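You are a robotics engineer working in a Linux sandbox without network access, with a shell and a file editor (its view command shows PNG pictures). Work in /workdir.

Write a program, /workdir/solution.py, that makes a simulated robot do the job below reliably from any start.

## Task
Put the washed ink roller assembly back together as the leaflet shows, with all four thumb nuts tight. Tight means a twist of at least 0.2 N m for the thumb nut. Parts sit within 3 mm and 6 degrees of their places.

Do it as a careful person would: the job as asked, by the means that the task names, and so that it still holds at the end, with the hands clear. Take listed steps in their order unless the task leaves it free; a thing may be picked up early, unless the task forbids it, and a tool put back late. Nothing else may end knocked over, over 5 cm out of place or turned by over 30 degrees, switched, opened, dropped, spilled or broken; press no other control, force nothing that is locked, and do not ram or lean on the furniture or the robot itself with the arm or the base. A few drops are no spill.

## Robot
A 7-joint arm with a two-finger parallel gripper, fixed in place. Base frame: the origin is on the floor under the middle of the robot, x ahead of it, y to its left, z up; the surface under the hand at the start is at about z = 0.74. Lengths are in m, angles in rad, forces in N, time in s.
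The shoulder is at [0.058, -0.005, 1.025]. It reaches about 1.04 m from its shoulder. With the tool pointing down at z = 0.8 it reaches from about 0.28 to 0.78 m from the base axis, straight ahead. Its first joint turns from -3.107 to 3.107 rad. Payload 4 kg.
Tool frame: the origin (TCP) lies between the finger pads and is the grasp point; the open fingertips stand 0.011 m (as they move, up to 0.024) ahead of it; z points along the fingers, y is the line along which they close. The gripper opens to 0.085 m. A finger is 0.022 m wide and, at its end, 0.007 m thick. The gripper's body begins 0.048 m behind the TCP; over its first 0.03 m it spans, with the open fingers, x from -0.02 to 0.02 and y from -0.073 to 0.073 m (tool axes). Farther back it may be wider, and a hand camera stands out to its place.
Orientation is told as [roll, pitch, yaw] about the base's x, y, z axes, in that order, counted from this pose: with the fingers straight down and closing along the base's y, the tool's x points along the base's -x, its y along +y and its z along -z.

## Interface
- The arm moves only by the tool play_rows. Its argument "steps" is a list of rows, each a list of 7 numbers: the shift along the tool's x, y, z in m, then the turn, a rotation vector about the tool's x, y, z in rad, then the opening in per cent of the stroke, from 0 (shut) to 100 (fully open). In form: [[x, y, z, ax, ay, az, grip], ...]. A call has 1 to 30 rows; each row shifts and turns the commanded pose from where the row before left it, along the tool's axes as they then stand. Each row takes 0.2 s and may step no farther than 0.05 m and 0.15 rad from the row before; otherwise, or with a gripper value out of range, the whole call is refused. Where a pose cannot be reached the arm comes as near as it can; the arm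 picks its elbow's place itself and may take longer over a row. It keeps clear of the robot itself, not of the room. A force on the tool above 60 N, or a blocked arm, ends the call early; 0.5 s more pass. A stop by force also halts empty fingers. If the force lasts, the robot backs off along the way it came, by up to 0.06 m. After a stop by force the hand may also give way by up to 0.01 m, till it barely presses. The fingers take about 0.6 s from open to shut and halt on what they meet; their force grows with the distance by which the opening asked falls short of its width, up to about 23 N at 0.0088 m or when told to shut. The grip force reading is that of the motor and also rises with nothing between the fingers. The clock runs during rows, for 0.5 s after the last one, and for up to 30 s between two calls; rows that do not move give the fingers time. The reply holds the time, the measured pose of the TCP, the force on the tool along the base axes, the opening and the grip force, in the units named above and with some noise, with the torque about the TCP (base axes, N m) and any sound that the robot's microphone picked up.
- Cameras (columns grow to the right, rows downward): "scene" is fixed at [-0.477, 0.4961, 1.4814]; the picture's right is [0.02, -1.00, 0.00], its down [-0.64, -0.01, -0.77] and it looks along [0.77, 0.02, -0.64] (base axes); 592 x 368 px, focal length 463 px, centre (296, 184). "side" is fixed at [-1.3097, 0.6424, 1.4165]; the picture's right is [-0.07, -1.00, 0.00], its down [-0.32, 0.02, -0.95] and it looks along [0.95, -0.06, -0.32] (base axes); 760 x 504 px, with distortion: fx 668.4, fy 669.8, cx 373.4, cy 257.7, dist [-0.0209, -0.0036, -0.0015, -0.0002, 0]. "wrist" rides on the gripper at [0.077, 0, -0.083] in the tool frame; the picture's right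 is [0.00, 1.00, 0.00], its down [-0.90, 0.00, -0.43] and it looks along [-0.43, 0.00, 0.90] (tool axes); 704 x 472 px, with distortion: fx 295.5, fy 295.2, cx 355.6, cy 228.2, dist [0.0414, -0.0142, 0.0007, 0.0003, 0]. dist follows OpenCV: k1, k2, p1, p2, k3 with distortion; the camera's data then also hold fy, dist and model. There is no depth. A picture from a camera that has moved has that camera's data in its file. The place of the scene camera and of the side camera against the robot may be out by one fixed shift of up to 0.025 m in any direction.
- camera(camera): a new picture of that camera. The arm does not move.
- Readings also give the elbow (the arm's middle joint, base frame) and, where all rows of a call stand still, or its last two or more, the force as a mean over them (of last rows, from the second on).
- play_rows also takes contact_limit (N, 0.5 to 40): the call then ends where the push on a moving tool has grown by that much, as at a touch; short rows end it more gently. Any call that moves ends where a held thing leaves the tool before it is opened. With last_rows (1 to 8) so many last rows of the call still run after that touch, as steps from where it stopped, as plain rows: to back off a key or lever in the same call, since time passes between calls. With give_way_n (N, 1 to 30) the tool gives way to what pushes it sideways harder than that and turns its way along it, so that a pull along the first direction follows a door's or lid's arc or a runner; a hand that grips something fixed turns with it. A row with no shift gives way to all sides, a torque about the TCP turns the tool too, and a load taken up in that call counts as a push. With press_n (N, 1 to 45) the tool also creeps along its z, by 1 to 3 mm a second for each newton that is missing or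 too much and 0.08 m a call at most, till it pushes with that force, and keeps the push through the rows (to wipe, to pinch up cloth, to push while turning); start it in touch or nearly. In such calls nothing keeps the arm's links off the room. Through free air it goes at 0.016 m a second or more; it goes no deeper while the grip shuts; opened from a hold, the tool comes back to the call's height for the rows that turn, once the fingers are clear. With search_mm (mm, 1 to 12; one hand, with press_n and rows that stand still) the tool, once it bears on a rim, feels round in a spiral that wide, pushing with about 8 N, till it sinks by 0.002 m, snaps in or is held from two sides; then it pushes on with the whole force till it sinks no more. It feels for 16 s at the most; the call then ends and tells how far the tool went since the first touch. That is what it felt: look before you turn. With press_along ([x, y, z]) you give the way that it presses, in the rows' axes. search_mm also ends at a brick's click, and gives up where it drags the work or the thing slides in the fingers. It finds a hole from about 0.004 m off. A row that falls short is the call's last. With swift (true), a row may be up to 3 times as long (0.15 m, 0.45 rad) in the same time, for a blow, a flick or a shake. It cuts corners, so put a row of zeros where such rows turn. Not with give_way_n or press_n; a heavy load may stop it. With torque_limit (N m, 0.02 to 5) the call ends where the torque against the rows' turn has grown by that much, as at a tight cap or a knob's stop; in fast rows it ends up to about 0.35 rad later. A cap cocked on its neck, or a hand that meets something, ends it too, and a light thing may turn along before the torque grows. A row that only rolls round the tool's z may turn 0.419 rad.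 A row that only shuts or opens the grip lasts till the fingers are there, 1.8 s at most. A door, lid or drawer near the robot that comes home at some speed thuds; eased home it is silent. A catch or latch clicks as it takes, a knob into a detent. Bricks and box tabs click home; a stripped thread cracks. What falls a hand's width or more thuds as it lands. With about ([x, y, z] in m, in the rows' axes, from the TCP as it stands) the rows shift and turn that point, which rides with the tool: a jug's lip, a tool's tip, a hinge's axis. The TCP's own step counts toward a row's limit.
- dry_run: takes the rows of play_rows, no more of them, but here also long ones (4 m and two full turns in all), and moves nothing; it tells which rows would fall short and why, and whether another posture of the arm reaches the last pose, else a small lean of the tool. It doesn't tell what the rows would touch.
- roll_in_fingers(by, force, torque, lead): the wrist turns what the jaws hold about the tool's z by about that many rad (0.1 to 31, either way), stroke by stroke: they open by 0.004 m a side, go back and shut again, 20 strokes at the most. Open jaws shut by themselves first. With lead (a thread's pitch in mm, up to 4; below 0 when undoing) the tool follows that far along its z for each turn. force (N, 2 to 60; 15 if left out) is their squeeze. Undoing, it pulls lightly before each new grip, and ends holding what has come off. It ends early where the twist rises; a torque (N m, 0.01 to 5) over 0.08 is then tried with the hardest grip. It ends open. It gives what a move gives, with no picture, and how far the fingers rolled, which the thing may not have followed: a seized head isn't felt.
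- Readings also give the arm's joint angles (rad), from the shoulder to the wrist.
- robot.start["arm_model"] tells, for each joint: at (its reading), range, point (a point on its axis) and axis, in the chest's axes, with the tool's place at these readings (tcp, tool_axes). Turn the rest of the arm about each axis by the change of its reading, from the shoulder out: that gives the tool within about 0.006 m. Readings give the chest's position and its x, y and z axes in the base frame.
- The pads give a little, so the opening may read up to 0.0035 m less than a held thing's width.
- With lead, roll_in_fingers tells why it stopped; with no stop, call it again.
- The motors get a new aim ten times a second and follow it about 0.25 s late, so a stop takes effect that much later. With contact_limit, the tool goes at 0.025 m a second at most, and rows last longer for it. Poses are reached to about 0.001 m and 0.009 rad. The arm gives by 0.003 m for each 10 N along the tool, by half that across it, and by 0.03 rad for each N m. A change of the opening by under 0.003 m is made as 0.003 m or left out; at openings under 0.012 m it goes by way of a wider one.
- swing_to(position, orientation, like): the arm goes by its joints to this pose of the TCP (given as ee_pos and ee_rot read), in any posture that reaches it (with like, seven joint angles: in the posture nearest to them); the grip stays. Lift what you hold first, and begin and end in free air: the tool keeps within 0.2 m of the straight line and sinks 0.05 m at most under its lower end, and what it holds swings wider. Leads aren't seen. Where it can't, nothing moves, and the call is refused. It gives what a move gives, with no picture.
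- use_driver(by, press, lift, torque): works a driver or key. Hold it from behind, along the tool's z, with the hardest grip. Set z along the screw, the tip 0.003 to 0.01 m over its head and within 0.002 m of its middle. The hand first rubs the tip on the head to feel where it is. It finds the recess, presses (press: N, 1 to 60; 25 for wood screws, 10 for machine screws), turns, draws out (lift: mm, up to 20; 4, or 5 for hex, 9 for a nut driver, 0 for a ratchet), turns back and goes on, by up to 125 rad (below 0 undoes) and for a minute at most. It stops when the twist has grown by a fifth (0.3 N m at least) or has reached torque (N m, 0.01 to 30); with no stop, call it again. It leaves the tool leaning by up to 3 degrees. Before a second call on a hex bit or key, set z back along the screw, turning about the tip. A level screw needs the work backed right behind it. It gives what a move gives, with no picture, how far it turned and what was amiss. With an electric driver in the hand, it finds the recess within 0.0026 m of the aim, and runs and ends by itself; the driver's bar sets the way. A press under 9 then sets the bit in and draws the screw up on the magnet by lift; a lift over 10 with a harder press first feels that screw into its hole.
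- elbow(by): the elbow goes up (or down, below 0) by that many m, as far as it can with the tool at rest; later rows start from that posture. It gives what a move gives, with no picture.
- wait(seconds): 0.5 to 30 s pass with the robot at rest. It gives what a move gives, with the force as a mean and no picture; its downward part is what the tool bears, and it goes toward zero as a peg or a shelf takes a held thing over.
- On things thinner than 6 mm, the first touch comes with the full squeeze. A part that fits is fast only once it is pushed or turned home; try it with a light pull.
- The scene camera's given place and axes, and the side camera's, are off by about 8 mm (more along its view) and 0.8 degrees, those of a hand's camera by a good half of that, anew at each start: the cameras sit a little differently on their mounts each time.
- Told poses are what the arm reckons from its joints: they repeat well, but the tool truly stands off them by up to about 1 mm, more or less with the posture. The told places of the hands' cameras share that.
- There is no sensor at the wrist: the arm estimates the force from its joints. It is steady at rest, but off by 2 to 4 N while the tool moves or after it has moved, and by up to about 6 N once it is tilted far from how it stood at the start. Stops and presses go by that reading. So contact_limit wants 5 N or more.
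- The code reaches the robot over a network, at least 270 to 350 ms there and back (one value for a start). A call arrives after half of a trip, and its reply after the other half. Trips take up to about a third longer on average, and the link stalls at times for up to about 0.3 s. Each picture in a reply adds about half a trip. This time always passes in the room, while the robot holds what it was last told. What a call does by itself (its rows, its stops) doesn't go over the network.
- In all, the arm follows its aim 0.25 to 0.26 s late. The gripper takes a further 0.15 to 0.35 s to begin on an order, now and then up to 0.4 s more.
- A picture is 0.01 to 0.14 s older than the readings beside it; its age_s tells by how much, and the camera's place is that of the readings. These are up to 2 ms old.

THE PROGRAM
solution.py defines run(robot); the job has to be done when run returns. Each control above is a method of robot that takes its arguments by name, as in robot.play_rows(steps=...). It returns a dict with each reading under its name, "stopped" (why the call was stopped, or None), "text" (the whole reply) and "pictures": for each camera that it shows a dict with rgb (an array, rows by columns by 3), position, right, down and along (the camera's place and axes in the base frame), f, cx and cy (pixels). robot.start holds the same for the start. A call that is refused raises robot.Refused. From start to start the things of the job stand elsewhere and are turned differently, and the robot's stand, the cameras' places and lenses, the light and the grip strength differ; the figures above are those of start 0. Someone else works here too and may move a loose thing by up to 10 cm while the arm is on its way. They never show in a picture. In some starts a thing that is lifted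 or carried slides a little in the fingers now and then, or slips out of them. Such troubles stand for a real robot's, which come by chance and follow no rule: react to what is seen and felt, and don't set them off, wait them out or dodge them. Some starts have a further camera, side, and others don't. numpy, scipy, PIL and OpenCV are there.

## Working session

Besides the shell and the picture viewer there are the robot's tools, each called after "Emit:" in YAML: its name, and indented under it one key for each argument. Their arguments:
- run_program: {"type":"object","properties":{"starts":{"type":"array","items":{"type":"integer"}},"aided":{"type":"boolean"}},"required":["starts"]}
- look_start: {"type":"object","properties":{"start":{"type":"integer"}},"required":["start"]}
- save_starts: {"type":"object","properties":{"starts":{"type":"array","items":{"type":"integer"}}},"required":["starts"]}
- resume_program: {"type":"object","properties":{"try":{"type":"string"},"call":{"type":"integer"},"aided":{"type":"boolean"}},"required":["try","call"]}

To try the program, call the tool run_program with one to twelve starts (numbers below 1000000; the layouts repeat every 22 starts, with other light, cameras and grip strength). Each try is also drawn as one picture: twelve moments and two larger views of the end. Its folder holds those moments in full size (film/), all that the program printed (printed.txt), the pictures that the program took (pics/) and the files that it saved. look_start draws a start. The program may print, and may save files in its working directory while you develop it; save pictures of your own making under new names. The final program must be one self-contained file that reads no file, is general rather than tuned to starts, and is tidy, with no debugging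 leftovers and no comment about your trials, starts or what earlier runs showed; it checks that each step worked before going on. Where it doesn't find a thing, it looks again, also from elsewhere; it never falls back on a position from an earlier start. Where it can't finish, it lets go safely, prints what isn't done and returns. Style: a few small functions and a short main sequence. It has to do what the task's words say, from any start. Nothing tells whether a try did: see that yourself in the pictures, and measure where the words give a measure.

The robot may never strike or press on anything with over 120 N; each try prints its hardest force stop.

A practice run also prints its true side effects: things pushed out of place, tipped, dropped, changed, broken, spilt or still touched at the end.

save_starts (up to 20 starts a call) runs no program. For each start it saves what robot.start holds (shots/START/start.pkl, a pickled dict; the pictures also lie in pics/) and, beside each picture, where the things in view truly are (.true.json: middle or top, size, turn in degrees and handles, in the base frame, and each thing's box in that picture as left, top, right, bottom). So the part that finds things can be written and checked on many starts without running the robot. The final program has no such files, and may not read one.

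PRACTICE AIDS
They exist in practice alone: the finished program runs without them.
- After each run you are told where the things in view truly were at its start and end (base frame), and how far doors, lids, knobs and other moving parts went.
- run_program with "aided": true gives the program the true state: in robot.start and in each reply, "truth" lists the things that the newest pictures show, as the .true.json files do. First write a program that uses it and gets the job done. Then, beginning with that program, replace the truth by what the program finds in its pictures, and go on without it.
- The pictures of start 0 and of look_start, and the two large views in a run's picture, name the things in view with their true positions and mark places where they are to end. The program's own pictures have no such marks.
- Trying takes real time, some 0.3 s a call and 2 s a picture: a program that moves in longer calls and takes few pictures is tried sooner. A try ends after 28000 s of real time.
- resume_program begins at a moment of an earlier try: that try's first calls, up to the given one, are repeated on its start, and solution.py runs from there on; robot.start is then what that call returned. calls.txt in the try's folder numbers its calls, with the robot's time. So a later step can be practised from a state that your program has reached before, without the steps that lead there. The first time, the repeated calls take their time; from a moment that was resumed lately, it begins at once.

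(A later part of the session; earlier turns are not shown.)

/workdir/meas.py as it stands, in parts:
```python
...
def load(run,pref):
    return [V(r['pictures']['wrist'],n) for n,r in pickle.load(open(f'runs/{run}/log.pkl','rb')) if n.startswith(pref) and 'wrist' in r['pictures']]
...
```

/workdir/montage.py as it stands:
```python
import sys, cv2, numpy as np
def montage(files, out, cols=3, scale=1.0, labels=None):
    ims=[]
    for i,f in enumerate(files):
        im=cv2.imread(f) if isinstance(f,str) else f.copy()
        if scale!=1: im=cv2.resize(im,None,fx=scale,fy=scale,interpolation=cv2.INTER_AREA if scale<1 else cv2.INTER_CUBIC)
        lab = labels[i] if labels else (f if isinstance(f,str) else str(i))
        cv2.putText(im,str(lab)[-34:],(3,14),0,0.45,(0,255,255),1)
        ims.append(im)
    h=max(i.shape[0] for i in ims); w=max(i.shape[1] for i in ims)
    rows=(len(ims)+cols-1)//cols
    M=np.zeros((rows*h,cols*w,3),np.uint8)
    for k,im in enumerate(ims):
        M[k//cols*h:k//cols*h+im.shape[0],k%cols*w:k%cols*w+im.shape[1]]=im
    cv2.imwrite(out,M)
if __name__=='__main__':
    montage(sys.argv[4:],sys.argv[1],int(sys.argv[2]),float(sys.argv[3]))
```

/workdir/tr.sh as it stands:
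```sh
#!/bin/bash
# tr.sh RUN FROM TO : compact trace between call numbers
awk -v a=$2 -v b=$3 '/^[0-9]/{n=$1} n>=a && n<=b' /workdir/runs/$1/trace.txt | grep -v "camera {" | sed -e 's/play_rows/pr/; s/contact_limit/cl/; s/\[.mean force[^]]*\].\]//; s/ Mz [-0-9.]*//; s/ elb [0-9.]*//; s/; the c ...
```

```bash
cd /workdir; for s in 67 69 73 75 76; do echo == $s; awk '/^[0-9]/{n=$1} /^   #/{print n, $0}' runs/017_start$s/trace.txt | grep "tighten\|twists\|not on its" | cut -c1-175 | awk '/twists/{c++; last=$0; next} {if(c)print "     ",c,"stepwise; last:",last; c=0; print} END{if(c)print "     ",c,"stepwise; last:",last}'; done
```

```text
== 67
224    # == tighten thumb nut(0.4155 0.4251 0.8329 y46.9)
280    # !! Trouble in tighten the nut is not on its stud
288    # == tighten thumb nut(0.4146 0.4179 0.8281 y44.8)
      4 stepwise; last: 394    # twists [0.02, 0.15, 0.15, 0.26, 0.13, 0.11, 0.2, 0.27, 0.34, 0.08, 0.07, 0.15, 0.38, 0.36, 0.3, 0.18, 0.1, 0.03, 0.11] ptp 0.2
396    # !! Trouble in tighten the nut is not on its stud
404    # == tighten thumb nut(0.4078 0.4170 0.8269 y43.6)
      1 stepwise; last: 428    # twists [-0.19, -0.11, -0.05, 0.13, 0.17, 0.23, 0.04, -0.09, 0.04, -0.01, 0.04, 0.02, -0.05, -0.04, 0.14, 0.02, 0.03, 0.07, 0.14] ptp 1.8
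443    # == tighten thumb nut(0.3272 0.3397 0.8329 y43.5)
      1 stepwise; last: 535    # twists [0.05, 0.01, 0.12, 0.29, 0.29, 0.17, 0.09, -0.14, -0.23, 0.45, 0.35, 0.27, 0.23, 0.21, 0.03, -0.11, 0.46, 0.3, 0.27] ptp 1.6
550    # == tighten thumb nut(0.3088 0.5207 0.8329 y73.7)
      1 stepwise; last: 642    # twists [0.02, 0.4, 0.37, 0.18, 0.09, -0.03, 0.04, 0.21, 0.58, 0.48, 0.39, 0.23, 0.04, -0.15, 0.45, 0.35, 0.36, 0.33, 0.16] ptp 1.8
657    # == tighten thumb nut(0.2279 0.4436 0.8329 y73.6)
      1 stepwise; last: 749    # twists [0.02, 0.15, 0.14, 0.43, 0.25, 0.08, 0.14, 0.09, 0.03, 0.33, 0.56, 0.32, 0.14, 0.16, -0.02, -0.38, 0.24, 0.37, 0.15] ptp 1.8
== 69
208    # == tighten thumb nut(0.4919 0.1858 0.8320 y29.9)
      1 stepwise; last: 300    # twists [0.24, 0.0, 0.25, 0.36, 0.3, 0.16, 0.11, 0.14, -0.16, 0.31, 0.3, 0.26, 0.09, 0.17, 0.02, 0.05, 0.37, 0.06, 0.38] ptp 1.7
315    # == tighten thumb nut(0.5475 0.2822 0.8320 y30.1)
      1 stepwise; last: 407    # twists [0.01, 0.11, 0.0, -0.09, -0.01, 0.03, -0.12, -0.04, -0.06, -0.02, -0.09, -0.07, -0.2, -0.04, -0.07, -0.03, 0.08, -0.11, 0.1] ptp 0.4
409    # !! Trouble in tighten the nut is not on its stud
411    # == tighten thumb nut(0.5465 0.2824 0.8260 y30.4)
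      1 stepwise; last: 435    # twists [0.03, -0.08, -0.12, 0.05, 0.04, -0.07, 0.05, 0.05, -0.04, 0.09, -0.07, 0.17, 0.1, 0.31, 0.38, 0.35, 0.16, 0.37, 0.2] ptp 1.7
450    # == tighten thumb nut(0.6156 0.1136 0.8320 y0.3)
518    # !! Trouble in tighten the nut is not on its stud
526    # == tighten thumb nut(0.6076 0.1084 0.8262 y-2.9)
      1 stepwise; last: 554    # twists [-0.17, -0.06, -0.05, -0.02, -0.03, 0.15, -0.14, -0.01, -0.01, -0.2, -0.11, -0.06, -0.04, 0.08, -0.06, 0.02, 0.03, 0.06, 0.18] ptp 0.5
556    # !! Trouble in tighten the nut is not on its stud
558    # == tighten thumb nut(0.6078 0.1087 0.8260 y-2.8)
      2 stepwise; last: 604    # twists [0.04, -0.03, -0.08, -0.01, -0.02, -0.1, 0.02, 0.0, -0.06, 0.02, 0.0, -0.09, 0.16, 0.13, 0.11, -0.08, -0.01, -0.33, 0.02] ptp 2.1
606    # !! Trouble in tighten the nut is not on its stud
608    # == tighten thumb nut(0.6072 0.1079 0.8260 y-3.2)
      2 stepwise; last: 654    # twists [-0.05, 0.03, -0.03, 0.03, -0.06, -0.1, -0.04, -0.09, 0.0, -0.02, -0.13, 0.03, -0.11, 0.08, 0.13, -0.12, 0.1, -0.1, 0.18] ptp 0.0
656    # !! Trouble in tighten the nut is not on its stud
664    # == tighten thumb nut(0.6018 0.1181 0.8260 y-4.0)
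      2 stepwise; last: 710    # twists [-0.15, -0.09, -0.01, -0.07, 0.04, -0.17, -0.02, -0.07, -0.02, 0.03, -0.07, -0.13, 0.08, 0.05, 0.05, 0.12, 0.06, -0.03, 0.04] ptp 1.2
731    # == tighten thumb nut(0.6630 0.2131 0.8320 y-155.4)
      1 stepwise; last: 823    # twists [-0.14, 0.42, 0.15, 0.14, 0.16, 0.06, -0.1, -0.14, 0.45, 0.35, 0.29, 0.03, 0.03, 0.1, 0.19, 0.41, 0.22, 0.09, 0.32] ptp 2.1
== 73
210    # == tighten thumb nut(0.3572 0.4620 0.8328 y45.7)
      1 stepwise; last: 302    # twists [0.39, 0.33, 0.27, 0.16, 0.03, 0.03, 0.64, 0.46, 0.27, 0.13, -0.12, -0.03, 0.24, 0.53, 0.31, 0.29, 0.16, 0.04, -0.06] ptp 2.0
317    # == tighten thumb nut(0.4355 0.5417 0.8328 y45.7)
      1 stepwise; last: 409    # twists [0.38, 0.28, 0.08, -0.05, 0.09, 0.53, 0.45, 0.35, 0.16, 0.06, -0.07, 0.29, 0.59, 0.45, 0.2, -0.02, -0.05, -0.17, 0.37] ptp 1.6
424    # == tighten thumb nut(0.4605 0.3611 0.8328 y45.6)
      1 stepwise; last: 516    # twists [0.11, 0.1, 0.12, 0.13, 0.11, 0.06, 0.1, 0.01, -0.01, 0.1, 0.05, 0.05, 0.05, 0.03, 0.0, -0.03, 0.07, 0.05, 0.12] ptp 0.0
518    # !! Trouble in tighten the nut is not on its stud
520    # == tighten thumb nut(0.4611 0.3612 0.8268 y45.9)
      1 stepwise; last: 544    # twists [-0.09, 0.05, 0.04, 0.05, 0.13, 0.08, 0.07, 0.09, 0.05, 0.02, 0.09, 0.08, 0.0, 0.04, 0.06, 0.09, 0.09, 0.14, 0.15] ptp 0.0
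546    # !! Trouble in tighten the nut is not on its stud
548    # == tighten thumb nut(0.4626 0.3614 0.8268 y46.5)
      2 stepwise; last: 594    # twists [0.07, 0.21, 0.16, 0.07, 0.11, 0.05, 0.04, 0.07, 0.08, 0.15, 0.06, 0.12, 0.07, 0.05, 0.07, 0.03, -0.02, 0.0, 0.04] ptp 0.0
596    # !! Trouble in tighten the nut is not on its stud
598    # == tighten thumb nut(0.4619 0.3611 0.8268 y46.2)
      1 stepwise; last: 622    # twists [0.15, 0.13, 0.02, 0.01, -0.07, -0.09, -0.13, 0.0, 0.01, 0.05, 0.03, 0.15, 0.18, 0.33, 0.42, 0.46, 0.66, 0.57, 0.3] ptp 2.0
664    # == tighten thumb nut(0.5393 0.4417 0.8328 y46.0)
      1 stepwise; last: 756    # twists [0.52, 0.38, 0.2, 0.16, 0.05, 0.25, 0.57, 0.44, 0.32, 0.35, 0.16, -0.01, 0.4, 0.47, 0.47, 0.27, 0.18, 0.11, -0.15] ptp 1.6
== 75
192    # == tighten thumb nut(0.6214 0.0569 0.8332 y7.0)
      1 stepwise; last: 284    # twists [0.32, 0.36, 0.14, 0.11, 0.18, 0.52, 0.36, 0.4, 0.14, 0.2, 0.16, 0.24, 0.38, 0.48, 0.39, 0.19, 0.06, -0.2, 0.45] ptp 2.0
299    # == tighten thumb nut(0.5105 0.0429 0.8332 y6.9)
      1 stepwise; last: 391    # twists [0.44, 0.44, 0.26, 0.22, 0.01, 0.12, 0.57, 0.42, 0.35, 0.19, 0.13, -0.05, 0.33, 0.54, 0.31, 0.24, 0.24, 0.08, 0.01] ptp 1.5
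406    # == tighten thumb nut(0.6036 0.1996 0.8332 y-172.9)
      1 stepwise; last: 498    # twists [0.24, 0.15, 0.06, 0.02, 0.15, 0.52, 0.45, 0.25, 0.15, 0.01, -0.18, 0.17, 0.42, 0.45, 0.17, 0.25, 0.08, -0.07, 0.47] ptp 2.0
513    # == tighten thumb nut(0.4929 0.1854 0.8332 y-143.0)
      5 stepwise; last: 693    # twists [0.07, 0.08, -0.11, -0.02, -0.04, 0.06, -0.01, 0.1, 0.0, 0.05, 0.0, 0.21, 0.03, -0.02, 0.03, -0.03, -0.03, -0.03, 0.02] ptp 2.0
== 76
186    # == tighten thumb nut(0.4681 0.0144 0.8323 y173.4)
      1 stepwise; last: 278    # twists [0.21, 0.56, 0.29, 0.32, 0.2, 0.15, 0.2, 0.3, 0.42, 0.45, 0.4, 0.22, 0.17, 0.06, 0.37, 0.45, 0.32, 0.38, 0.41] ptp 1.8
293    # == tighten thumb nut(0.4810 0.1255 0.8323 y23.6)
      1 stepwise; last: 385    # twists [0.1, -0.05, 0.5, 0.51, 0.34, 0.19, 0.18, 0.07, 0.33, 0.34, 0.45, 0.24, 0.02, 0.13, 0.18, 0.66, 0.45, 0.45, 0.31] ptp 1.8
400    # == tighten thumb nut(0.6110 -0.0019 0.8323 y-6.6)
      1 stepwise; last: 492    # twists [0.37, 0.34, 0.26, 0.19, 0.12, 0.36, 0.52, 0.37, 0.35, 0.42, 0.17, 0.23, 0.52, 0.38, 0.39, 0.31, 0.14, 0.31, 0.03] ptp 2.1
```

```bash
cd /workdir; for s in 67 69 71 73 75 76 78; do ls -l --time-style=+%H:%M runs/017_start$s/pics 2>/dev/null | awk 'NR==2{a=$6} END{print a,$6,NR}'; stat -c '%y' runs/017_start$s/trace.txt runs/017_start$s/solution.py 2>/dev/null| cut -c12-19 | tr '\n' ' '; done; echo; ./tr.sh 017_start67 218 290 130 | cut -c1-130 | head -90
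```

```text
00:00 00:00 207
01:45:08 00:54:50 00:00 00:00 211
01:43:19 00:54:17 00:00 00:00 145
01:04:09 00:54:21 00:00 00:00 213
01:39:19 00:54:50 00:00 00:00 173
01:38:39 00:54:46 00:00 00:00 439
01:43:57 00:54:51 00:00 00:00 67
02:51:41 00:54:21 
   # held thumb nut shift (0.0 0.0 0.7) turn 0.0 match 0.61 TRUE base[0.2 0.4 0.4] tool[ 0.4 -0.2 -0.4] tilt 1
   # frame (0.3248 0.4334 0.7399 y136.9) d(-0.2 0.6 0.0)mm (0.0 -0.0 -0.1)deg match 0.57 TRUE base[ 0.2  0.6 -0.1] tool[ 0.6 -0.3 
219 pr 10 {'cl': 7} t540 [0.4156 0.4253 0.8608] F [-0.4, -1.0, 2.2] op 25.3 q3,7 0.09 0.00 stopped in row 10: the force on the too
   # feel short 3.6 d(0.4 -0.2 -3.6)mm (-0.1 0.3 -0.3)deg
   # frame (0.3246 0.4335 0.7399 y136.9) d(0.3 0.1 0.0)mm (0.0 -0.0 0.1)deg match 0.50 TRUE base[ 0.4  0.5 -0.1] tool[ 0.7 -0.   0
221 pr 3 {'press_n': 10, 'search_mm': 3, 'press_along': [-0.004999979166692708, -0.0019999736667356835, 0.9999855000517084]} t549 
222 pr 1  t551 [0.4156 0.4249 0.8603] F [-0.3, -0.8, 1.2] op 36.1 q3,7 0.09 -0.03  
223 pr 4  t552 [0.4158 0.4257 0.9107] F [-0.2, -0.7, 0.1] op 36.1 q3,7 0.09 -0.04  
   # frame (0.3247 0.4334 0.7399 y136.9) d(-0.2 0.0 0.0)mm (0.0 -0.0 -0.0)deg match 0.59 TRUE base[ 0.3  0.6 -0.1] tool[ 0.7 -0.2 
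   # sits True [0.68 0.16 0.18 0.08]
   # checked thumb nut TRUE base[0.5 0.9 0.1] tool[ 1.  -0.3 -0.1] tilt 0
   # == tighten thumb nut(0.4155 0.4251 0.8329 y46.9)
225 pr 13  t557 [0.4158 0.4251 0.8905] F [0.8, -1.1, 2.3] op 36.1 q3,7 -0.30 1.26  
226 pr 5 {'cl': 7} t559 [0.4152 0.4242 0.8608] F [0.1, -0.6, 1.2] op 36.1 q3,7 -0.27 1.27  
   # feel short -0.1 d(-0.4 -0.8 0.1)mm (0.2 0.3 0.4)deg
227 pr 1  t561 [0.4165 0.4254 0.8614] F [2.2, 0.5, 1.0] op 24.4 q3,7 -0.27 1.27  
228 pr 19  t566 [0.4162 0.4257 0.8611] F [3.6, 3.7, 1.6] op 23.9 q3,7 0.30 -0.67  
229 pr 1  t567 [0.4162 0.4257 0.8611] F [0.7, 0.1, 1.3] op 36.1 q3,7 0.30 -0.67  
230 pr 20  t572 [0.4142 0.4235 0.8595] F [0.1, -0.3, 0.8] op 36.1 q3,7 -0.29 1.26  
231 pr 1  t574 [0.4164 0.4254 0.8605] F [3.8, 2.4, 0.3] op 23.9 q3,7 -0.29 1.26  
232 pr 19  t578 [0.4157 0.4257 0.8601] F [4.3, 3.8, 0.5] op 23.9 q3,7 0.29 -0.67  
233 pr 1  t580 [0.4157 0.4257 0.8601] F [-0.2, -0.3, 0.5] op 36.1 q3,7 0.29 -0.67  
234 pr 20  t585 [0.4133 0.4224 0.8598] F [-1.8, -0.3, 0.6] op 36.1 q3,7 -0.29 1.25  
235 pr 1  t587 [0.4167 0.4253 0.8607] F [5.2, 3.5, 0.8] op 23.7 q3,7 -0.29 1.25  
236 pr 19  t592 [0.4154 0.4256 0.8603] F [7.3, 3.9, 0.7] op 23.7 q3,7 0.29 -0.67  
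237 pr 1  t594 [0.4154 0.4256 0.8603] F [1.3, -1.6, 0.7] op 36.1 q3,7 0.29 -0.67  
238 pr 20  t598 [0.4121 0.4224 0.8595] F [3.4, 1.2, 0.4] op 36.3 q3,7 -0.29 1.26  
239 pr 1  t600 [0.4158 0.4257 0.8603] F [8.7, 7.1, 2.5] op 25.5 q3,7 -0.29 1.26  
240 pr 19  t605 [0.4157 0.4257 0.8599] F [9.0, 6.5, 0.7] op 25.5 q3,7 0.30 -0.68  
241 pr 1  t606 [0.4156 0.4258 0.8598] F [-0.9, -1.3, 0.3] op 36.8 q3,7 0.29 -0.68  
242 pr 20  t611 [0.4118 0.4213 0.8588] F [1.8, -0.1, 0.6] op 36.8 q3,7 -0.30 1.25  
243 pr 1  t613 [0.4163 0.4253 0.8593] F [9.3, 9.4, 0.7] op 23.7 q3,7 -0.30 1.25  
244 pr 19  t617 [0.4158 0.4255 0.859 ] F [10.8, 9.8, 0.7] op 23.7 q3,7 0.29 -0.68  
245 pr 1  t619 [0.4155 0.4255 0.8588] F [-0.1, -0.6, 0.8] op 36.1 q3,7 0.29 -0.68  
246 pr 20  t624 [0.4128 0.42   0.8592] F [4.0, 0.3, 1.1] op 36.3 q3,7 -0.30 1.26  
247 pr 1  t626 [0.4173 0.424  0.8602] F [11.3, 8.3, 0.9] op 23.7 q3,7 -0.29 1.25  
248 pr 19  t630 [0.4142 0.4253 0.86  ] F [9.4, 7.7, 0.8] op 23.7 q3,7 0.29 -0.68  
249 pr 1  t632 [0.4141 0.4254 0.8599] F [0.3, -0.7, 0.7] op 36.1 q3,7 0.29 -0.67  
250 pr 20  t637 [0.4125 0.4204 0.8567] F [4.0, 1.1, 0.0] op 36.3 q3,7 -0.31 1.25  
251 pr 1  t639 [0.4165 0.425  0.8576] F [9.8, 9.1, 1.7] op 23.7 q3,7 -0.30 1.24  
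252 pr 19  t643 [0.4153 0.4254 0.857 ] F [10.7, 8.1, 0.7] op 23.7 q3,7 0.28 -0.68  
253 pr 1  t645 [0.415  0.4253 0.8573] F [-0.3, -1.4, 2.0] op 35.7 q3,7 0.28 -0.68  
254 pr 20  t650 [0.4118 0.4213 0.859 ] F [3.2, 0.1, 0.4] op 36.3 q3,7 -0.31 1.25  
255 pr 1  t652 [0.4163 0.4253 0.8602] F [10.3, 7.6, 0.7] op 23.7 q3,7 -0.30 1.24  
256 pr 19  t656 [0.4157 0.4254 0.8598] F [10.9, 8.7, 1.5] op 23.7 q3,7 0.28 -0.68  
257 pr 1  t658 [0.4157 0.4255 0.8598] F [0.4, -0.4, 1.6] op 36.1 q3,7 0.28 -0.68  
258 pr 20  t663 [0.4119 0.4205 0.8556] F [5.0, 0.6, 1.8] op 36.8 q3,7 -0.30 1.24  
259 pr 1  t665 [0.4165 0.4246 0.8566] F [13.6, 9.9, 2.2] op 23.7 q3,7 -0.30 1.24  
260 pr 19  t669 [0.415  0.4243 0.856 ] F [12.9, 8.9, -3.3] op 23.7 q3,7 0.28 -0.67  
261 pr 1  t671 [0.415  0.4243 0.856 ] F [0.6, 0.2, -0.1] op 35.7 q3,7 0.28 -0.67  
262 pr 20  t676 [0.4106 0.4215 0.8588] F [2.8, 1.0, 1.1] op 36.1 q3,7 -0.30 1.24  
263 pr 1  t678 [0.4146 0.4258 0.8596] F [10.0, 6.9, 0.6] op 23.7 q3,7 -0.30 1.24  
264 pr 19  t682 [0.4172 0.4244 0.8593] F [11.8, 7.5, 2.6] op 23.7 q3,7 0.29 -0.68  
265 pr 1  t684 [0.4172 0.4245 0.8592] F [-0.3, 0.1, 2.0] op 36.1 q3,7 0.29 -0.68  
266 pr 20  t689 [0.41   0.4219 0.8552] F [4.1, 1.7, 1.7] op 36.3 q3,7 -0.31 1.24  
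267 pr 1  t690 [0.4142 0.4258 0.8559] F [12.0, 11.2, 0.9] op 23.7 q3,7 -0.31 1.24  
268 pr 19  t695 [0.4176 0.4222 0.8555] F [13.5, 6.1, -0.3] op 23.7 q3,7 0.28 -0.68  
269 pr 1  t697 [0.4176 0.4222 0.8555] F [-0.8, -1.0, 1.7] op 35.7 q3,7 0.28 -0.68  
270 pr 20  t702 [0.4069 0.4238 0.8566] F [1.1, 2.2, 1.1] op 36.1 q3,7 -0.30 1.24  
271 pr 1  t704 [0.4109 0.4275 0.8571] F [7.1, 10.1, 0.4] op 23.7 q3,7 -0.31 1.24  
272 pr 19  t708 [0.4214 0.4206 0.8571] F [14.6, 4.2, 1.9] op 23.9 q3,7 0.27 -0.70  
273 pr 1  t710 [0.4214 0.4205 0.857 ] F [-0.1, 0.5, 1.7] op 36.1 q3,7 0.26 -0.70  
274 pr 20  t715 [0.4051 0.4252 0.8562] F [-0.1, 0.3, 0.0] op 36.1 q3,7 -0.34 1.23  
275 pr 1  t717 [0.4088 0.4282 0.8564] F [5.0, 6.1, 1.4] op 24.4 q3,7 -0.34 1.23  
276 pr 19  t721 [0.4237 0.4187 0.8556] F [16.2, 0.8, 1.1] op 23.7 q3,7 0.27 -0.69  
277 pr 1  t723 [0.4238 0.4187 0.8557] F [-0.6, -0.2, 1.1] op 36.3 q3,7 0.27 -0.69  
278 pr 20  t728 [0.4037 0.4281 0.8563] F [-0.6, 0.1, 0.7] op 36.3 q3,7 -0.33 1.23  
279 pr 1  t730 [0.3973 0.4331 0.8558] F [-6.5, 7.4, 1.0] op 0.0 q3,7 -0.34 1.23  
280 pr 1  t731 [0.3971 0.4332 0.8557] F [0.5, 1.4, 1.1] op 36.1 q3,7 -0.34 1.23  
   # !! Trouble in tighten the nut is not on its stud
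281 pr 4  t733 [0.4035 0.4275 0.9069] F [-0.7, -0.5, 0.3] op 36.1 q3,7 -0.35 1.25  
   # frame (0.3223 0.4333 0.7399 y137.4) d(1.7 1.7 0.0)mm (-0.0 0.0 0.5)deg match 0.32 TRUE base[ 2.7 -3.3 -0.1] tool[-4.3 -0.2  0
   # sits False [0.12 0.13 0.13 0.1 ]
283 pr 5  t736 [0.2653 0.4732 0.9628] F [0.7, -0.3, 1.2] op 36.1 q3,7 -0.44 1.17  
285 pr 13  t740 [0.3586 0.4925 0.9621] F [0.1, 0.2, 0.2] op 36.1 q3,7 -0.07 -0.03  
287 pr 13  t744 [0.3837 0.4016 0.9624] F [0.4, -0.5, 0.8] op 36.1 q3,7 0.31 -1.22  
   # sits True [0.48 0.37 0.28 0.1 ]
   # checked thumb nut TRUE base[0.4 1.1 1.9] tool[-0.1 -1.2 -1.8] tilt 0
   # == tighten thumb nut(0.4146 0.4179 0.8281 y44.8)
289 pr 23  t751 [0.4148 0.4179 0.8869] F [-0.3, -0.8, 2.5] op 36.1 q3,7 -0.36 1.20  
290 pr 5 {'cl': 7} t754 [0.4141 0.4178 0.8557] F [0.9, -1.1, 1.8] op 36.1 q3,7 -0.35 1.18  
   # feel short -0.5 d(0.2 -0.4 0.5)mm (-0.0 -0.1 -0.1)deg
```

```bash
cd /workdir; ./tr.sh 017_start71 128 196 150 | grep -v "feel short\|# frame" | sed 's/ F \[[^]]*\]//' | cut -c1-125; echo; tail -4 runs/017_start78/trace.txt | cut -c1-200;  echo; tail -3 runs/016_start16/trace.txt | cut -c1-200
```

```text
128 pr 15  t326 [0.2621 0.483  0.8734] op 84.8 q3,7 -0.56 1.94  
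   # closer nylon bearing [0.577] tilt 90 [ 0.5  0.8 -0. ] TRUE base[-0.9 -0.4  0.2] tool[ 1.  -0.1 -0.2] tilt 90
   # == pick nylon bearing(0.2733 0.4752 0.7488 y-100.9) lean 0
130 pr 11  t331 [0.2826 0.4913 0.8291] op 46.0 q3,7 -0.30 1.23  
   # see nylon bearing (0.2733 0.4754 0.7488 y-102.3) d(0.0 0.1 0.1)mm (-0.4 0.0 -0.0)deg match 0.70
132 pr 7 {'cl': 7} t336 [0.2831 0.4903 0.7646] op 46.0 q3,7 -0.28 1.21  
133 pr 1  t338 [0.283  0.4901 0.7647] op 36.0 q3,7 -0.28 1.21  
134 pr 4  t339 [0.2828 0.4904 0.7946] op 36.0 q3,7 -0.30 1.22  
   # == set_down 
135 pr 17  t344 [0.2404 0.5084 0.7942] op 36.0 q3,7 -0.07 0.30  
   # held nylon bearing shift (-0.0 0.4 -0.0) turn -0.0 match 0.51 TRUE base[-0.2 -0.7  1.5] tool[-0.7 -0.2 -1.5] tilt 90
137 pr 6 {'cl': 7} t347 [0.2401 0.5087 0.7647] op 36.0 q3,7 -0.07 0.29  
138 pr 1  t349 [0.2401 0.5085 0.7634] op 46.0 q3,7 -0.07 0.29  
139 pr 5  t351 [0.2398 0.5082 0.8285] op 46.0 q3,7 -0.05 0.30  
140 pr 3  t352 [0.2396 0.5083 0.8729] op 45.6 q3,7 -0.06 0.30  
   # == find_again nylon bearing(0.2225 0.5092 0.7488 y89.9)
141 pr 10  t355 [0.1821 0.5254 0.9082] op 84.8 q3,7 -0.39 1.21  
143 pr 13  t359 [0.2358 0.5511 0.9073] op 84.8 q3,7 -0.00 0.01  
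145 pr 13  t363 [0.2642 0.4987 0.9097] op 84.8 q3,7 0.39 -1.23  
   # find nylon bearing [('(0.2221 0.5095 0.7488 y121.9)', 'tilt 90', 0.57)] cpu 2.5
147 pr 10  t369 [0.2387 0.5124 0.8184] op 84.8 q3,7 0.53 -1.95  
149 pr 19  t374 [0.2359 0.5079 0.8188] op 84.8 q3,7 0.16 -0.69  
151 pr 19  t379 [0.2427 0.5055 0.8189] op 84.8 q3,7 -0.24 0.65  
153 pr 19  t384 [0.2436 0.5104 0.8188] op 84.8 q3,7 -0.59 1.90  
   # closer nylon bearing [0.572] tilt 90 [ 1. -0. -0.] TRUE base[-1.  -0.2  0.2] tool[ 1.   0.2 -0.2] tilt 90
   # == pick nylon bearing(0.2220 0.5093 0.7488 y159.4) lean 32
155 pr 30  t392 [0.2743 0.5187 0.8767] op 42.8 q3,7 -0.07 -0.32  
156 pr 7  t394 [0.2798 0.5195 0.8232] op 42.8 q3,7 -0.00 -0.67  
   # see nylon bearing (0.2224 0.5089 0.7488 y155.6) d(0.0 -0.4 0.3)mm (-0.2 0.0 0.0)deg match 0.55
158 pr 7 {'cl': 7} t399 [0.2465 0.5101 0.7673] op 42.8 q3,7 -0.02 -0.64  
159 pr 1  t401 [0.2466 0.5105 0.7674] op 26.0 q3,7 -0.02 -0.64  
160 pr 4  t403 [0.2463 0.5102 0.7975] op 26.0 q3,7 0.01 -0.64  
   # == set_down 
161 pr 27  t409 [0.2134 0.5308 0.7935] op 26.0 q3,7 0.30 -0.32  
   # held nylon bearing shift (-0.3 0.4 0.2) turn 0.0 match 0.58 TRUE base[-1.3 -1.2  1.8] tool[ 0.7 -0.5 -2.4] tilt 0
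163 pr 6 {'cl': 7} t413 [0.2114 0.5309 0.7637] op 26.0 q3,7 0.27 -0.35  
164 pr 1  t414 [0.2114 0.5297 0.7615] op 36.0 q3,7 0.27 -0.34  
165 pr 5  t416 [0.1839 0.4825 0.7971] op 36.0 q3,7 0.25 -0.36  
166 pr 6  t418 [0.1837 0.4827 0.8725] op 36.0 q3,7 0.31 -0.22  
   # == find_again nylon bearing(0.2210 0.5469 0.7390 y60.2)
167 pr 23  t426 [0.183  0.5397 0.898 ] op 85.2 q3,7 -1.82 3.06  ['out of reach, approached as far as the arm can: row 18 (row
   # !! Trouble in find_again the arm stopped on its way: None
   # == pick nylon bearing(0.0557 0.5676 0.7393 y120.9) lean 0
168 pr 19  t431 [0.0551 0.5675 0.844 ] op 28.8 q3,7 -1.63 1.32  
   # see nylon bearing (0.0561 0.5668 0.7393 y121.5) d(-0.9 0.1 -0.0)mm (0.0 0.0 0.6)deg match 0.68
170 pr 7 {'cl': 7} t435 [0.057  0.567  0.7798] op 28.4 q3,7 -1.58 1.30  
171 pr 1  t437 [0.0568 0.567  0.78  ] op 18.8 q3,7 -1.58 1.30  
172 pr 4  t438 [0.0561 0.5665 0.8103] op 18.8 q3,7 -1.61 1.31  
   # == insert 
173 pr 18  t443 [0.4223 0.3319 0.8914] op 18.8 q3,7 -1.73 2.18  
   # held nylon bearing shift (-0.0 0.6 -0.1) turn 0.0 match 0.62 TRUE base[-0.7 -0.6  0.8] tool[-0.9 -0.  -0.8] tilt 0
175 pr 25 {'cl': 7} t447 [0.4218 0.3329 0.8571] op 18.8 q3,7 -1.68 2.15 stopped in row 7: the force on the tool changed by as
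177 pr 3 {'press_n': 10, 'search_mm': 3, 'press_along': [0.0, -0.0019999986666669333, 0.9999980000006667]} t452 [0.4223 0.332
178 pr 1  t453 [0.4222 0.3322 0.821 ] op 28.8 q3,7 -1.62 2.15  
179 pr 4  t455 [0.4223 0.3325 0.8712] op 28.8 q3,7 -1.68 2.18  
   # sits True [0.68 0.34 0.28 0.  ]
   # checked nylon bearing TRUE base[-0.3  0.1  0.7] tool[-0.2 -0.3 -0.7] tilt 0
   # == fit_part nylon bearing 
181 pr 10  t458 [0.5528 0.0827 1.0397] op 85.2 q3,7 -1.66 2.41  
183 pr 5  t461 [0.4953 0.2461 1.0393] op 85.2 q3,7 -1.63 2.41  
185 pr 5  t463 [0.3844 0.38   1.0408] op 85.2 q3,7 -1.64 2.42  
187 pr 5  t466 [0.2349 0.4681 1.0408] op 85.2 q3,7 -1.63 2.43  
189 pr 5  t468 [0.0646 0.4997 1.0406] op 85.2 q3,7 -1.61 2.43  
191 pr 5  t470 [-0.1063  0.4721  1.0406] op 85.2 q3,7 -1.60 2.43  
   # find nylon bearing [('(0.2193 0.5464 0.7393 y61.5)', 'tilt 0', 0.45)] cpu 19.2
   # == pick nylon bearing(0.2193 0.5464 0.7393 y61.5) lean 0
193 pr 14  t493 [0.0719 0.5382 0.9421] op 29.2 q3,7 -2.03 3.06  ['out of reach, approached as far as the arm can: row 8 (row 
   # !! Trouble in pick the arm stopped on its way: None
   # == pick nylon bearing(0.2193 0.5464 0.7393 y61.5) lean 0
194 pr 7  t494 [0.0724 0.5371 0.942 ] op 29.2 q3,7 -2.03 3.06  ['out of reach, approached as far as the arm can: row 1 (row 1
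   # !! Trouble in pick the arm stopped on its way: None
   # == pick nylon bearing(0.2193 0.5464 0.7393 y61.5) lean 0
195 pr 7  t495 [0.0734 0.5372 0.9413] op 29.2 q3,7 -2.03 3.06  ['out of reach, approached as far as the arm can: row 1 (row 1
   # !! Trouble in pick the arm stopped on its way: None
   # == pick nylon bearing(0.2193 0.5464 0.7393 y61.5) lean 0
196 pr 7  t496 [0.0746 0.5372 0.9403] op 29.2 q3,7 -2.03 3.06  ['out of reach, approached as far as the arm can: row 1 (row 1
   # !! Trouble in pick the arm stopped on its way: None
   # == pick nylon bearing(0.2193 0.5464 0.7393 y61.5) lean 0

71 play_rows 5  t173 [-0.0627  0.4848  1.0413] F [0.1, 0.6, -0.9] Mz 0.05 op 85.3 q3,7 -0.24 -0.08 elb 1.40  
72 camera {'camera': 'wrist'}
   # find drip pan [('(0.4073 -0.0199 0.7894 y100.3)', 'tilt 90', 0.35)] cpu 7.3
   # == find_again drip pan(0.4073 -0.0199 0.7894 y100.3)

372 play_rows 17  t933 [0.6134 0.1498 0.8571] F [-0.8, 0.0, -0.4] Mz -0.08 op 85.3 q3,7 -1.22 1.67 elb 1.21  
373 camera {'camera': 'wrist'}
   # closer thumb nut [0.165, 0.114] tilt 78 [-0.5  0.8  0.2] TRUE base[-358.8  608.4  -40.2] tool[630.1 319.2  40.9] tilt 0
```

```bash
cd /workdir; python - <<'E'
import pickle,numpy as np
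np.set_printoptions(suppress=True,linewidth=160)
for s in range(22):
    r=pickle.load(open(f'shots/{s}/start.pkl','rb')); print(s,np.round(r['joint angles'],2),np.round(r['ee_pos'],2),np.round(r['ee_rot'],2))
E
grep -h " elbow " runs/*/trace.txt | head -5 | cut -c1-200; awk '/^[0-9]/{n=$1} /^   #/{print n, $0}' runs/017_start78/trace.txt | grep -v "# cal" | cut -c1-200 | tail -32
```

```text
0 [-0.44  0.44 -1.09  1.6   0.39  1.34  2.44] [0.44 0.12 1.03] [0. 0. 0.]
1 [ 0.42  0.48 -0.28  1.35  0.13  1.33  2.45] [0.47 0.27 1.01] [0. 0. 0.]
2 [ 0.35  0.24 -0.29  1.36  0.07  1.55  2.51] [0.4  0.22 1.12] [0. 0. 0.]
3 [ 1.05  0.29 -0.05  1.46  0.02  1.4   2.04] [0.26 0.38 1.06] [0. 0. 0.]
4 [ 1.57  0.14 -0.03  1.5   0.    1.5   1.54] [0.05 0.37 1.11] [0. 0. 0.]
5 [ 0.72  0.26 -0.07  1.5   0.02  1.38  2.35] [0.36 0.29 1.06] [0. 0. 0.]
6 [-2.42 -0.71 -1.4   1.56 -0.71  1.69 -2.17] [ 0.45 -0.06  1.06] [ 0. -0.  0.]
7 [ 0.92  0.26  0.02  1.4  -0.01  1.48  2.25] [0.32 0.33 1.1 ] [0. 0. 0.]
8 [ 1.32  0.1  -0.01  1.52  0.    1.52  1.81] [0.14 0.35 1.12] [0. 0. 0.]
9 [ 0.78  0.2   0.    1.49 -0.    1.45  2.36] [0.34 0.28 1.09] [ 0.  0. -0.]
10 [-0.11  0.47  0.6   1.28 -0.26  1.47 -2.46] [ 0.5  -0.22  1.06] [ 0.  0. -0.]
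11 [ 1.61  0.32 -0.19  1.56  0.06  1.26  1.33] [-0.02  0.42  1.02] [0. 0. 0.]
12 [ 1.28  0.28  0.2   1.39 -0.06  1.48  2.06] [0.24 0.39 1.09] [0. 0. 0.]
13 [ 1.63  0.16 -0.01  1.62  0.    1.36  1.51] [0.04 0.37 1.06] [-0.  0.  0.]
14 [ 0.56  0.46 -0.16  1.27  0.07  1.42  2.43] [0.45 0.3  1.05] [ 0. -0.  0.]
15 [ 0.27  0.47 -0.42  1.25  0.19  1.46  2.48] [0.49 0.24 1.06] [0. 0. 0.]
16 [-0.41  0.27 -1.02  1.48  0.23  1.51  2.54] [0.41 0.13 1.11] [ 0. -0.  0.]
17 [ 1.46  0.35 -0.01  1.45  0.    1.35  1.68] [0.11 0.45 1.04] [0. 0. 0.]
18 [ 1.18  0.09 -0.    1.61  0.    1.44  1.96] [0.19 0.32 1.1 ] [0. 0. 0.]
19 [ 0.78  0.35 -0.03  1.49  0.01  1.3   2.33] [0.37 0.32 1.03] [0. 0. 0.]
20 [ 1.06  0.37  0.04  1.39 -0.01  1.38  2.12] [0.3  0.4  1.05] [-0.  0.  0.]
21 [ 0.68  0.16 -0.1   1.56  0.02  1.42  2.36] [0.33 0.26 1.08] [ 0. -0.  0.]
13    # find leaflet [('(0.5093 0.6019 0.7400 y43.9)', 'tilt 0', 0.59)] cpu 1.5
15    # feel short 11.4 d(-0.3 0.1 -11.4)mm (0.2 -0.0 -0.1)deg
17    # frame (0.3990 0.4735 0.7400 y137.1) d(0.1 -0.2 -0.0)mm (0.0 -0.0 -0.0)deg match 0.67 TRUE base[-2.   1.5 -0.2] tool[2.5 0.1 0.2] tilt 0
27    # find leaflet [('(0.5066 0.6045 0.7394 y44.6)', 'tilt 0', 0.53)] cpu 3.4
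27    # find rack [('(0.5462 0.3015 0.7394 y133.1)', 'tilt 0', 0.57)] cpu 4.2
27    # find rubber roller [('(0.5454 0.3014 0.7684 y133.1)', 'tilt 0', 0.63), ('(0.4909 0.2499 0.7684 y133.0)', 'tilt 0', 0.62)] cpu 2.0
27    # find copper roller [('(0.6002 0.3525 0.7684 y133.2)', 'tilt 0', 0.58)] cpu 2.0
27    # find drip pan [('(0.2443 0.4289 0.7394 y121.2)', 'tilt 0', 0.61)] cpu 2.6
27    # find keeper bar [('(0.1981 0.6086 0.7394 y135.3)', 'tilt 0', 0.79), ('(0.2675 0.6499 0.7394 y-8.8)', 'tilt 0', 0.79)] cpu 3.1
27    # find bronze bearing [('(0.0162 0.7487 0.7394 y7.3)', 'tilt 0', 0.62), ('(0.3510 0.3149 0.7394 y71.9)', 'tilt 0', 0.62), ('(0.1714 0.4776 0.7394 y115.3)', 'tilt 0', 0.56), ('(0.0748 0.6556 0.73
27    # find nylon bearing [('(0.3341 0.7105 0.7394 y101.7)', 'tilt 0', 0.56), ('(0.0144 0.6846 0.7394 y13.4)', 'tilt 0', 0.55)] cpu 3.0
27    # find thumb nut [('(0.4519 0.1568 0.7394 y-0.3)', 'tilt 0', 0.79), ('(0.1543 0.5427 0.7394 y0.1)', 'tilt 0', 0.75), ('(0.7345 0.4210 0.7394 y-0.2)', 'tilt 0', 0.72), ('(0.0523 0.5671 0.7394 y0.
27    # == fit_part drip pan 
27    # == pick drip pan(0.2443 0.4289 0.7394 y121.2) lean 20
30    # see drip pan (0.2444 0.4282 0.7394 y120.9) d(-0.7 0.2 -0.0)mm (0.0 0.0 -0.3)deg match 0.71
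31    # feel short -0.2 d(0.3 0.6 0.3)mm (-0.2 -0.1 -0.0)deg
33    # == insert 
34    # !! Trouble in insert the drip pan slipped out of the fingers
34    # == find_again drip pan(0.2450 0.4286 0.8505 y120.9)
40    # find drip pan [('(0.2468 0.4256 0.7394 y119.5)', 'tilt 0', 0.58)] cpu 0.8
48    # closer drip pan [0.679] tilt 0 [-0.  0.  1.] TRUE base[ 0.6 -0.6  0.6] tool[-0.4 -0.7 -0.6] tilt 0
48    # == pick drip pan(0.2464 0.4256 0.7394 y118.5) lean 10
50    # see drip pan (0.2466 0.4250 0.7394 y118.4) d(-0.6 0.1 -0.0)mm (-0.0 0.0 -0.1)deg match 0.72
51    # feel short -0.4 d(0.3 0.0 0.4)mm (0.1 -0.1 0.2)deg
53    # == insert 
54    # !! Trouble in insert the drip pan slipped out of the fingers
54    # == find_again drip pan(0.3890 0.4734 0.8508 y136.3)
60    # find drip pan [] cpu 0.8
60    # find drip pan [] cpu 8.1
72    # find drip pan [('(0.4073 -0.0199 0.7894 y100.3)', 'tilt 90', 0.35)] cpu 7.3
72    # == find_again drip pan(0.4073 -0.0199 0.7894 y100.3)
```

```bash
cd /workdir; ./tr.sh 017_start78 28 56 230 | grep -v "^   #" | sed 's/ F \[[^]]*\]//' ; ls runs/017_start78 runs/017_start78/pics | head -8 ; python - <<'E'
import cv2,glob,os
from montage import montage
fs=sorted(glob.glob('/workdir/runs/017_start78/pics/*_wrist.png'),key=lambda f:int(os.path.basename(f).split('_')[0]))
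print(len(fs))
montage([cv2.imread(f)[::-1,::-1].copy() for f in fs[21:25]],'tmp/a.png',2,0.9,[os.path.basename(f) for f in fs[21:25]])
E
```

```text
28 pr 30  t82 [0.2658 0.4096 0.8752] op 66.0 q3,7 -0.19 1.25  
29 pr 5  t84 [0.2565 0.4062 0.8299] op 66.0 q3,7 -0.27 1.52  
31 pr 7 {'cl': 7} t88 [0.2461 0.4266 0.7687] op 66.0 q3,7 -0.29 1.51  
32 pr 1  t90 [0.2463 0.4265 0.769 ] op 56.1 q3,7 -0.29 1.51  
33 pr 4  t92 [0.246  0.4264 0.8001] op 56.1 q3,7 -0.28 1.48  
34 pr 9  t94 [0.2462 0.4266 0.8801] op 15.6 q3,7 -0.22 1.40 stopped in row 4: the held thing left the tool 
35 pr 8  t96 [0.2066 0.4488 0.9078] op 85.3 q3,7 -0.15 1.33  
37 pr 13  t100 [0.2619 0.4682 0.9089] op 85.3 q3,7 0.23 0.13  
39 pr 13  t104 [0.2862 0.4143 0.9088] op 85.3 q3,7 0.65 -1.07  
41 pr 9  t108 [0.2502 0.4175 0.8437] op 85.3 q3,7 0.79 -1.73  
43 pr 18  t113 [0.243  0.4239 0.8176] op 85.3 q3,7 0.39 -0.49  
45 pr 16  t117 [0.2391 0.4463 0.8718] op 85.3 q3,7 -0.02 0.76  
47 pr 16  t122 [0.25   0.4272 0.8172] op 85.3 q3,7 -0.37 2.00  
49 pr 19  t127 [0.2533 0.414  0.8326] op 66.3 q3,7 -0.15 1.12  
51 pr 7 {'cl': 7} t132 [0.247  0.4243 0.7676] op 66.3 q3,7 -0.15 1.10  
52 pr 1  t134 [0.2471 0.4244 0.7681] op 56.1 q3,7 -0.15 1.10  
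53 pr 4  t135 [0.2468 0.424  0.7976] op 56.1 q3,7 -0.15 1.09  
54 pr 9  t138 [0.3897 0.4729 0.8795] op 0.0 q3,7 -0.20 1.50 stopped in row 9: the held thing left the tool 
55 pr 3  t140 [0.3556 0.5003 0.9087] op 85.3 q3,7 -0.13 1.36  
runs/017_start78:
pics
printed.txt
solution.py
trace.txt

runs/017_start78/pics:
000_scene.json
31
```

View /workdir/tmp/a.png

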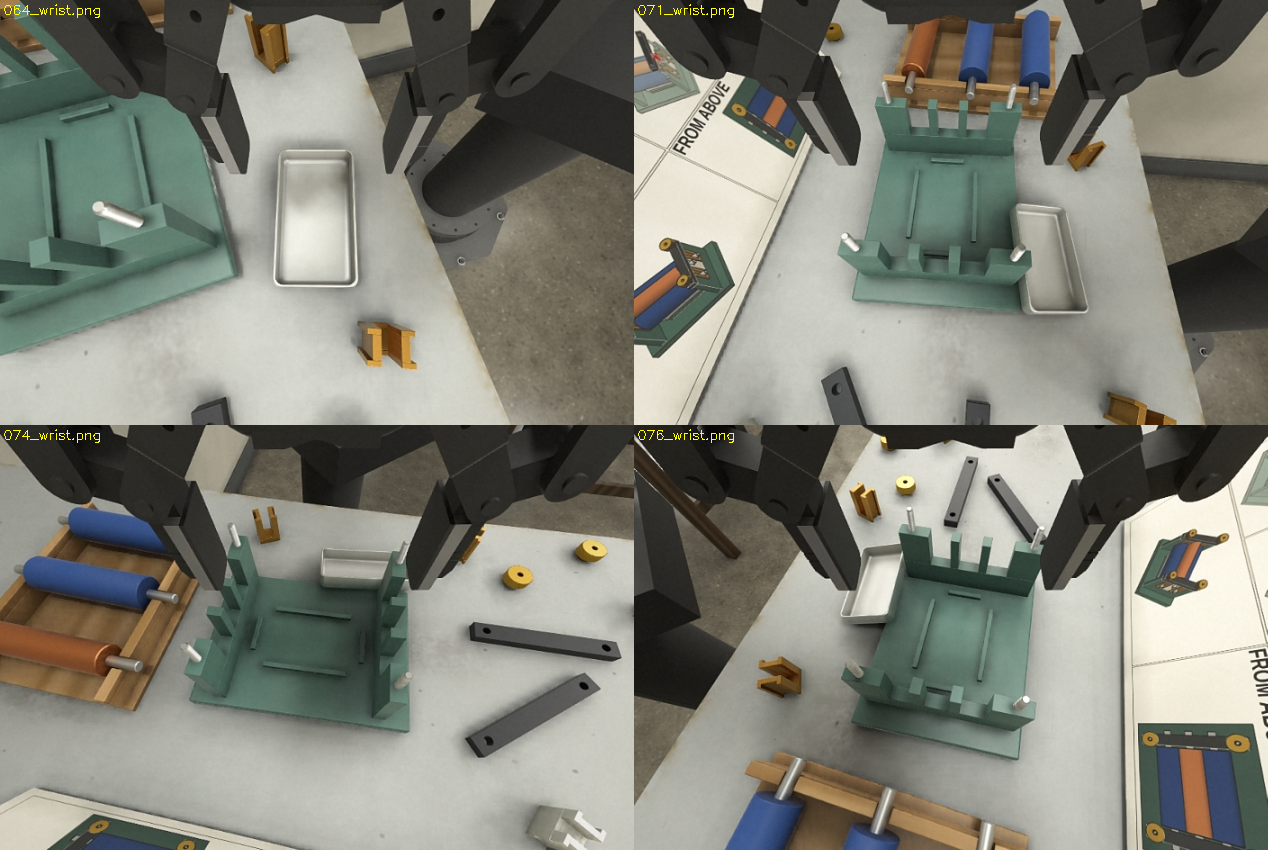

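```bash
cd /workdir; python - <<'E'
import glob,re,numpy as np
for f in sorted(glob.glob('runs/*/trace.txt')):
    if '016_' in f: continue
    L=open(f).read().split('\n'); pick=None
    for i,l in enumerate(L):
        if '== pick' in l or '== take' in l: pick=l[8:70]
        if 'left the tool' in l:
            nxt=next((x for x in L[i:i+30] if '# find' in x and '[(' in x),'')
            print(f[5:16],pick,'|',re.sub(r' F \[.*?\] Mz \S+| q3,7.*elb \S+|play_rows |: the held.*','',l)[:80],'|',nxt[5:90])
E
grep -c "not where it was\|has moved\|could not be gripped" runs/01[017]*/trace.txt | tr '\n' ' '
```

```text
011_start33 pick drip pan(0.3478 0.4378 0.7402 y-5.7) lean 0 | 43 20  t119 [0.4419 0.5299 0.7777] op 30.7 stopped in row 10 | 
011_start50 pick bronze bearing(0.4552 0.2830 0.7396 y97.9) lean 0 | 69 18  t175 [0.4557 0.2824 0.8922] op 0.0 stopped in row 4 | find bronze bearing [('(0.6010 0.3907 0.7396 y41.8)', 0.44)] cpu 0.4
011_start64 pick bronze bearing(0.2923 0.5299 0.7398 y-44.6) lean 0 | 45 15  t121 [0.2918 0.5298 0.8904] op 0.0 stopped in row 4 | 
011_start64 pick bronze bearing(0.2923 0.5299 0.7398 y-44.6) lean 0 | 50 20  t136 [0.413  0.5394 0.7783] op 15.1 stopped in row 10 | 
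017_start67 pick keeper bar(0.0323 0.5738 0.7399 y133.9) lean 0 | 181 18  t457 [0.0335 0.5741 0.8786] op 0.0 stopped in row 4 | find keeper bar [('(0.0330 0.5759 0.7399 y131.9)', 'tilt 0', 0.81)] cpu 0.5
017_start71 pick bronze bearing(0.2169 0.5478 0.7393 y41.4) lean 0 | 71 18  t190 [0.3065 0.491  0.8906] op 0.0 stopped in row 14 | find bronze bearing [('(0.2892 0.5033 0.7393 y-6.5)', 'tilt 0', 0.63)] cpu 2.6
017_start71 pick nylon bearing(0.1149 0.4829 0.7393 y135.4) lean 0 | 115 15  t295 [0.2773 0.435  0.8928] op 0.0 stopped in row 10 | find nylon bearing [('(0.2735 0.4752 0.7488 y74.7)', 'tilt 90', 0.61)] cpu 2.3
017_start78 pick drip pan(0.2443 0.4289 0.7394 y121.2) lean 20 | 34 9  t94 [0.2462 0.4266 0.8801] op 15.6 stopped in row 4 | find drip pan [('(0.2468 0.4256 0.7394 y119.5)', 'tilt 0', 0.58)] cpu 0.8
017_start78 pick drip pan(0.2464 0.4256 0.7394 y118.5) lean 10 | 54 9  t138 [0.3897 0.4729 0.8795] op 0.0 stopped in row 9 | find drip pan [('(0.4073 -0.0199 0.7894 y100.3)', 'tilt 90', 0.35)] cpu 7.3
runs/010_start44/trace.txt:1 runs/010_start50/trace.txt:4 runs/010_start57/trace.txt:1 runs/010_start64/trace.txt:2 runs/011_start26/trace.txt:0 runs/011_start33/trace.txt:0 runs/011_start44/trace.txt:1 runs/011_start50/trace.txt:1 runs/011_start57/trace.txt:2 runs/011_start64/trace.txt:0 runs/017_start66/trace.txt:0 runs/017_start67/trace.txt:1 runs/017_start69/trace.txt:1 runs/017_start71/trace.txt:0 runs/017_start73/trace.txt:0 runs/017_start75/trace.txt:0 runs/017_start76/trace.txt:0 runs/017_start78/trace.txt:0 
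```

```bash
cd /workdir; awk '/^[0-9]/{n=$1} /^   #/{print n, $0}' runs/017_start76/trace.txt | grep "find thumb\|cannot\|== find_again" | cut -c1-260 | head; awk '/^[0-9]/{n=$1} /^   #/{print n, $0}' runs/017_start73/trace.txt | grep -B12 -A8 "cannot reach its seat" | cut -c1-200
```

```text
27    # find thumb nut [('(0.3738 0.2987 0.7393 y-0.6)', 'tilt 0', 0.65), ('(0.3670 -0.1673 0.7393 y-0.1)', 'tilt 0', 0.64), ('(0.4795 0.3609 0.7393 y0.5)', 'tilt 0', 0.61)] cpu 1.6
506    # find thumb nut [] cpu 5.9
518    # find thumb nut [('(0.8323 -0.0794 0.7523 y-2.2)', 'tilt 90', 0.32)] cpu 6.7
518    # == find_again thumb nut(0.8323 -0.0794 0.7523 y-2.2)
525    # find thumb nut [] cpu 0.6
525    # find thumb nut [] cpu 5.1
537    # find thumb nut [] cpu 5.0
549    # find thumb nut [] cpu 4.5
561    # find thumb nut [] cpu 5.2
573    # find thumb nut [] cpu 5.1
600    # feel short -0.2 d(0.5 -0.4 0.2)mm (0.0 -0.0 0.3)deg
622    # twists [0.15, 0.13, 0.02, 0.01, -0.07, -0.09, -0.13, 0.0, 0.01, 0.05, 0.03, 0.15, 0.18, 0.33, 0.42, 0.46, 0.66, 0.57, 0.3] ptp 2.0
624    # frame (0.4487 0.4513 0.7398 y-43.8) d(-0.0 -0.0 0.0)mm (0.0 -0.0 0.0)deg match 0.47 TRUE base[ 1.3  0.7 -0. ] tool[-0.2  1.4  0. ] tilt 0
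624    # sits True [0.64 0.26 0.26 0.12]
624    # checked thumb nut TRUE base[1.1 0.9 0.2] tool[ 0.2  1.4 -0.2] tilt 0
624    # == fit_part thumb nut 
624    # == pick thumb nut(0.8802 0.2354 0.7398 y-0.3) lean 32
626    # see thumb nut (0.8806 0.2353 0.7398 y-0.7) d(0.4 -0.1 -0.0)mm (0.0 -0.0 -0.4)deg match 0.62
627    # feel short 0.2 d(0.6 -0.2 0.1)mm (0.2 -0.0 0.1)deg
629    # == insert 
631    # held thumb nut shift (-4.0 -0.2 2.4) turn -2.3 match 0.82 TRUE base[-74.4 -78.7 -20.3] tool[-90.1  54.8 -32.1] tilt 0
631    # frame (0.4503 0.4510 0.7398 y-43.8) d(1.4 0.8 -0.0)mm (0.0 -0.0 0.0)deg match 0.51 TRUE base[-0.3  1.  -0. ] tool[-0.  -1.1  0. ] tilt 0
631    # !! Trouble in insert the thumb nut cannot reach its seat as it is held
631    # == set_down
633    # held thumb nut shift (-0.3 -0.1 0.4) turn 0.0 match 0.71 TRUE base[62.7 66.4 58.5] tool[105.1 -26.7   0.8] tilt 0
634    # feel short -0.1 d(0.1 -0.8 0.2)mm (0.2 0.4 -0.2)deg
637    # == find_again thumb nut(0.3994 0.2964 0.7377 y30.3)
643    # find thumb nut [('(0.4009 0.2966 0.7398 y-0.7)', 'tilt 0', 0.67)] cpu 0.6
651    # closer thumb nut [0.605] tilt 0 [0. 0. 1.] TRUE base[62.  65.4 87.2] tool[-53.4  72.5 -87.3] tilt 0
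651    # == pick thumb nut(0.4010 0.2966 0.7398 y-0.6) lean 0
653    # see thumb nut (0.4006 0.2967 0.7398 y-0.4) d(-0.4 0.1 -0.0)mm (-0.0 -0.0 0.2)deg match 0.66
```

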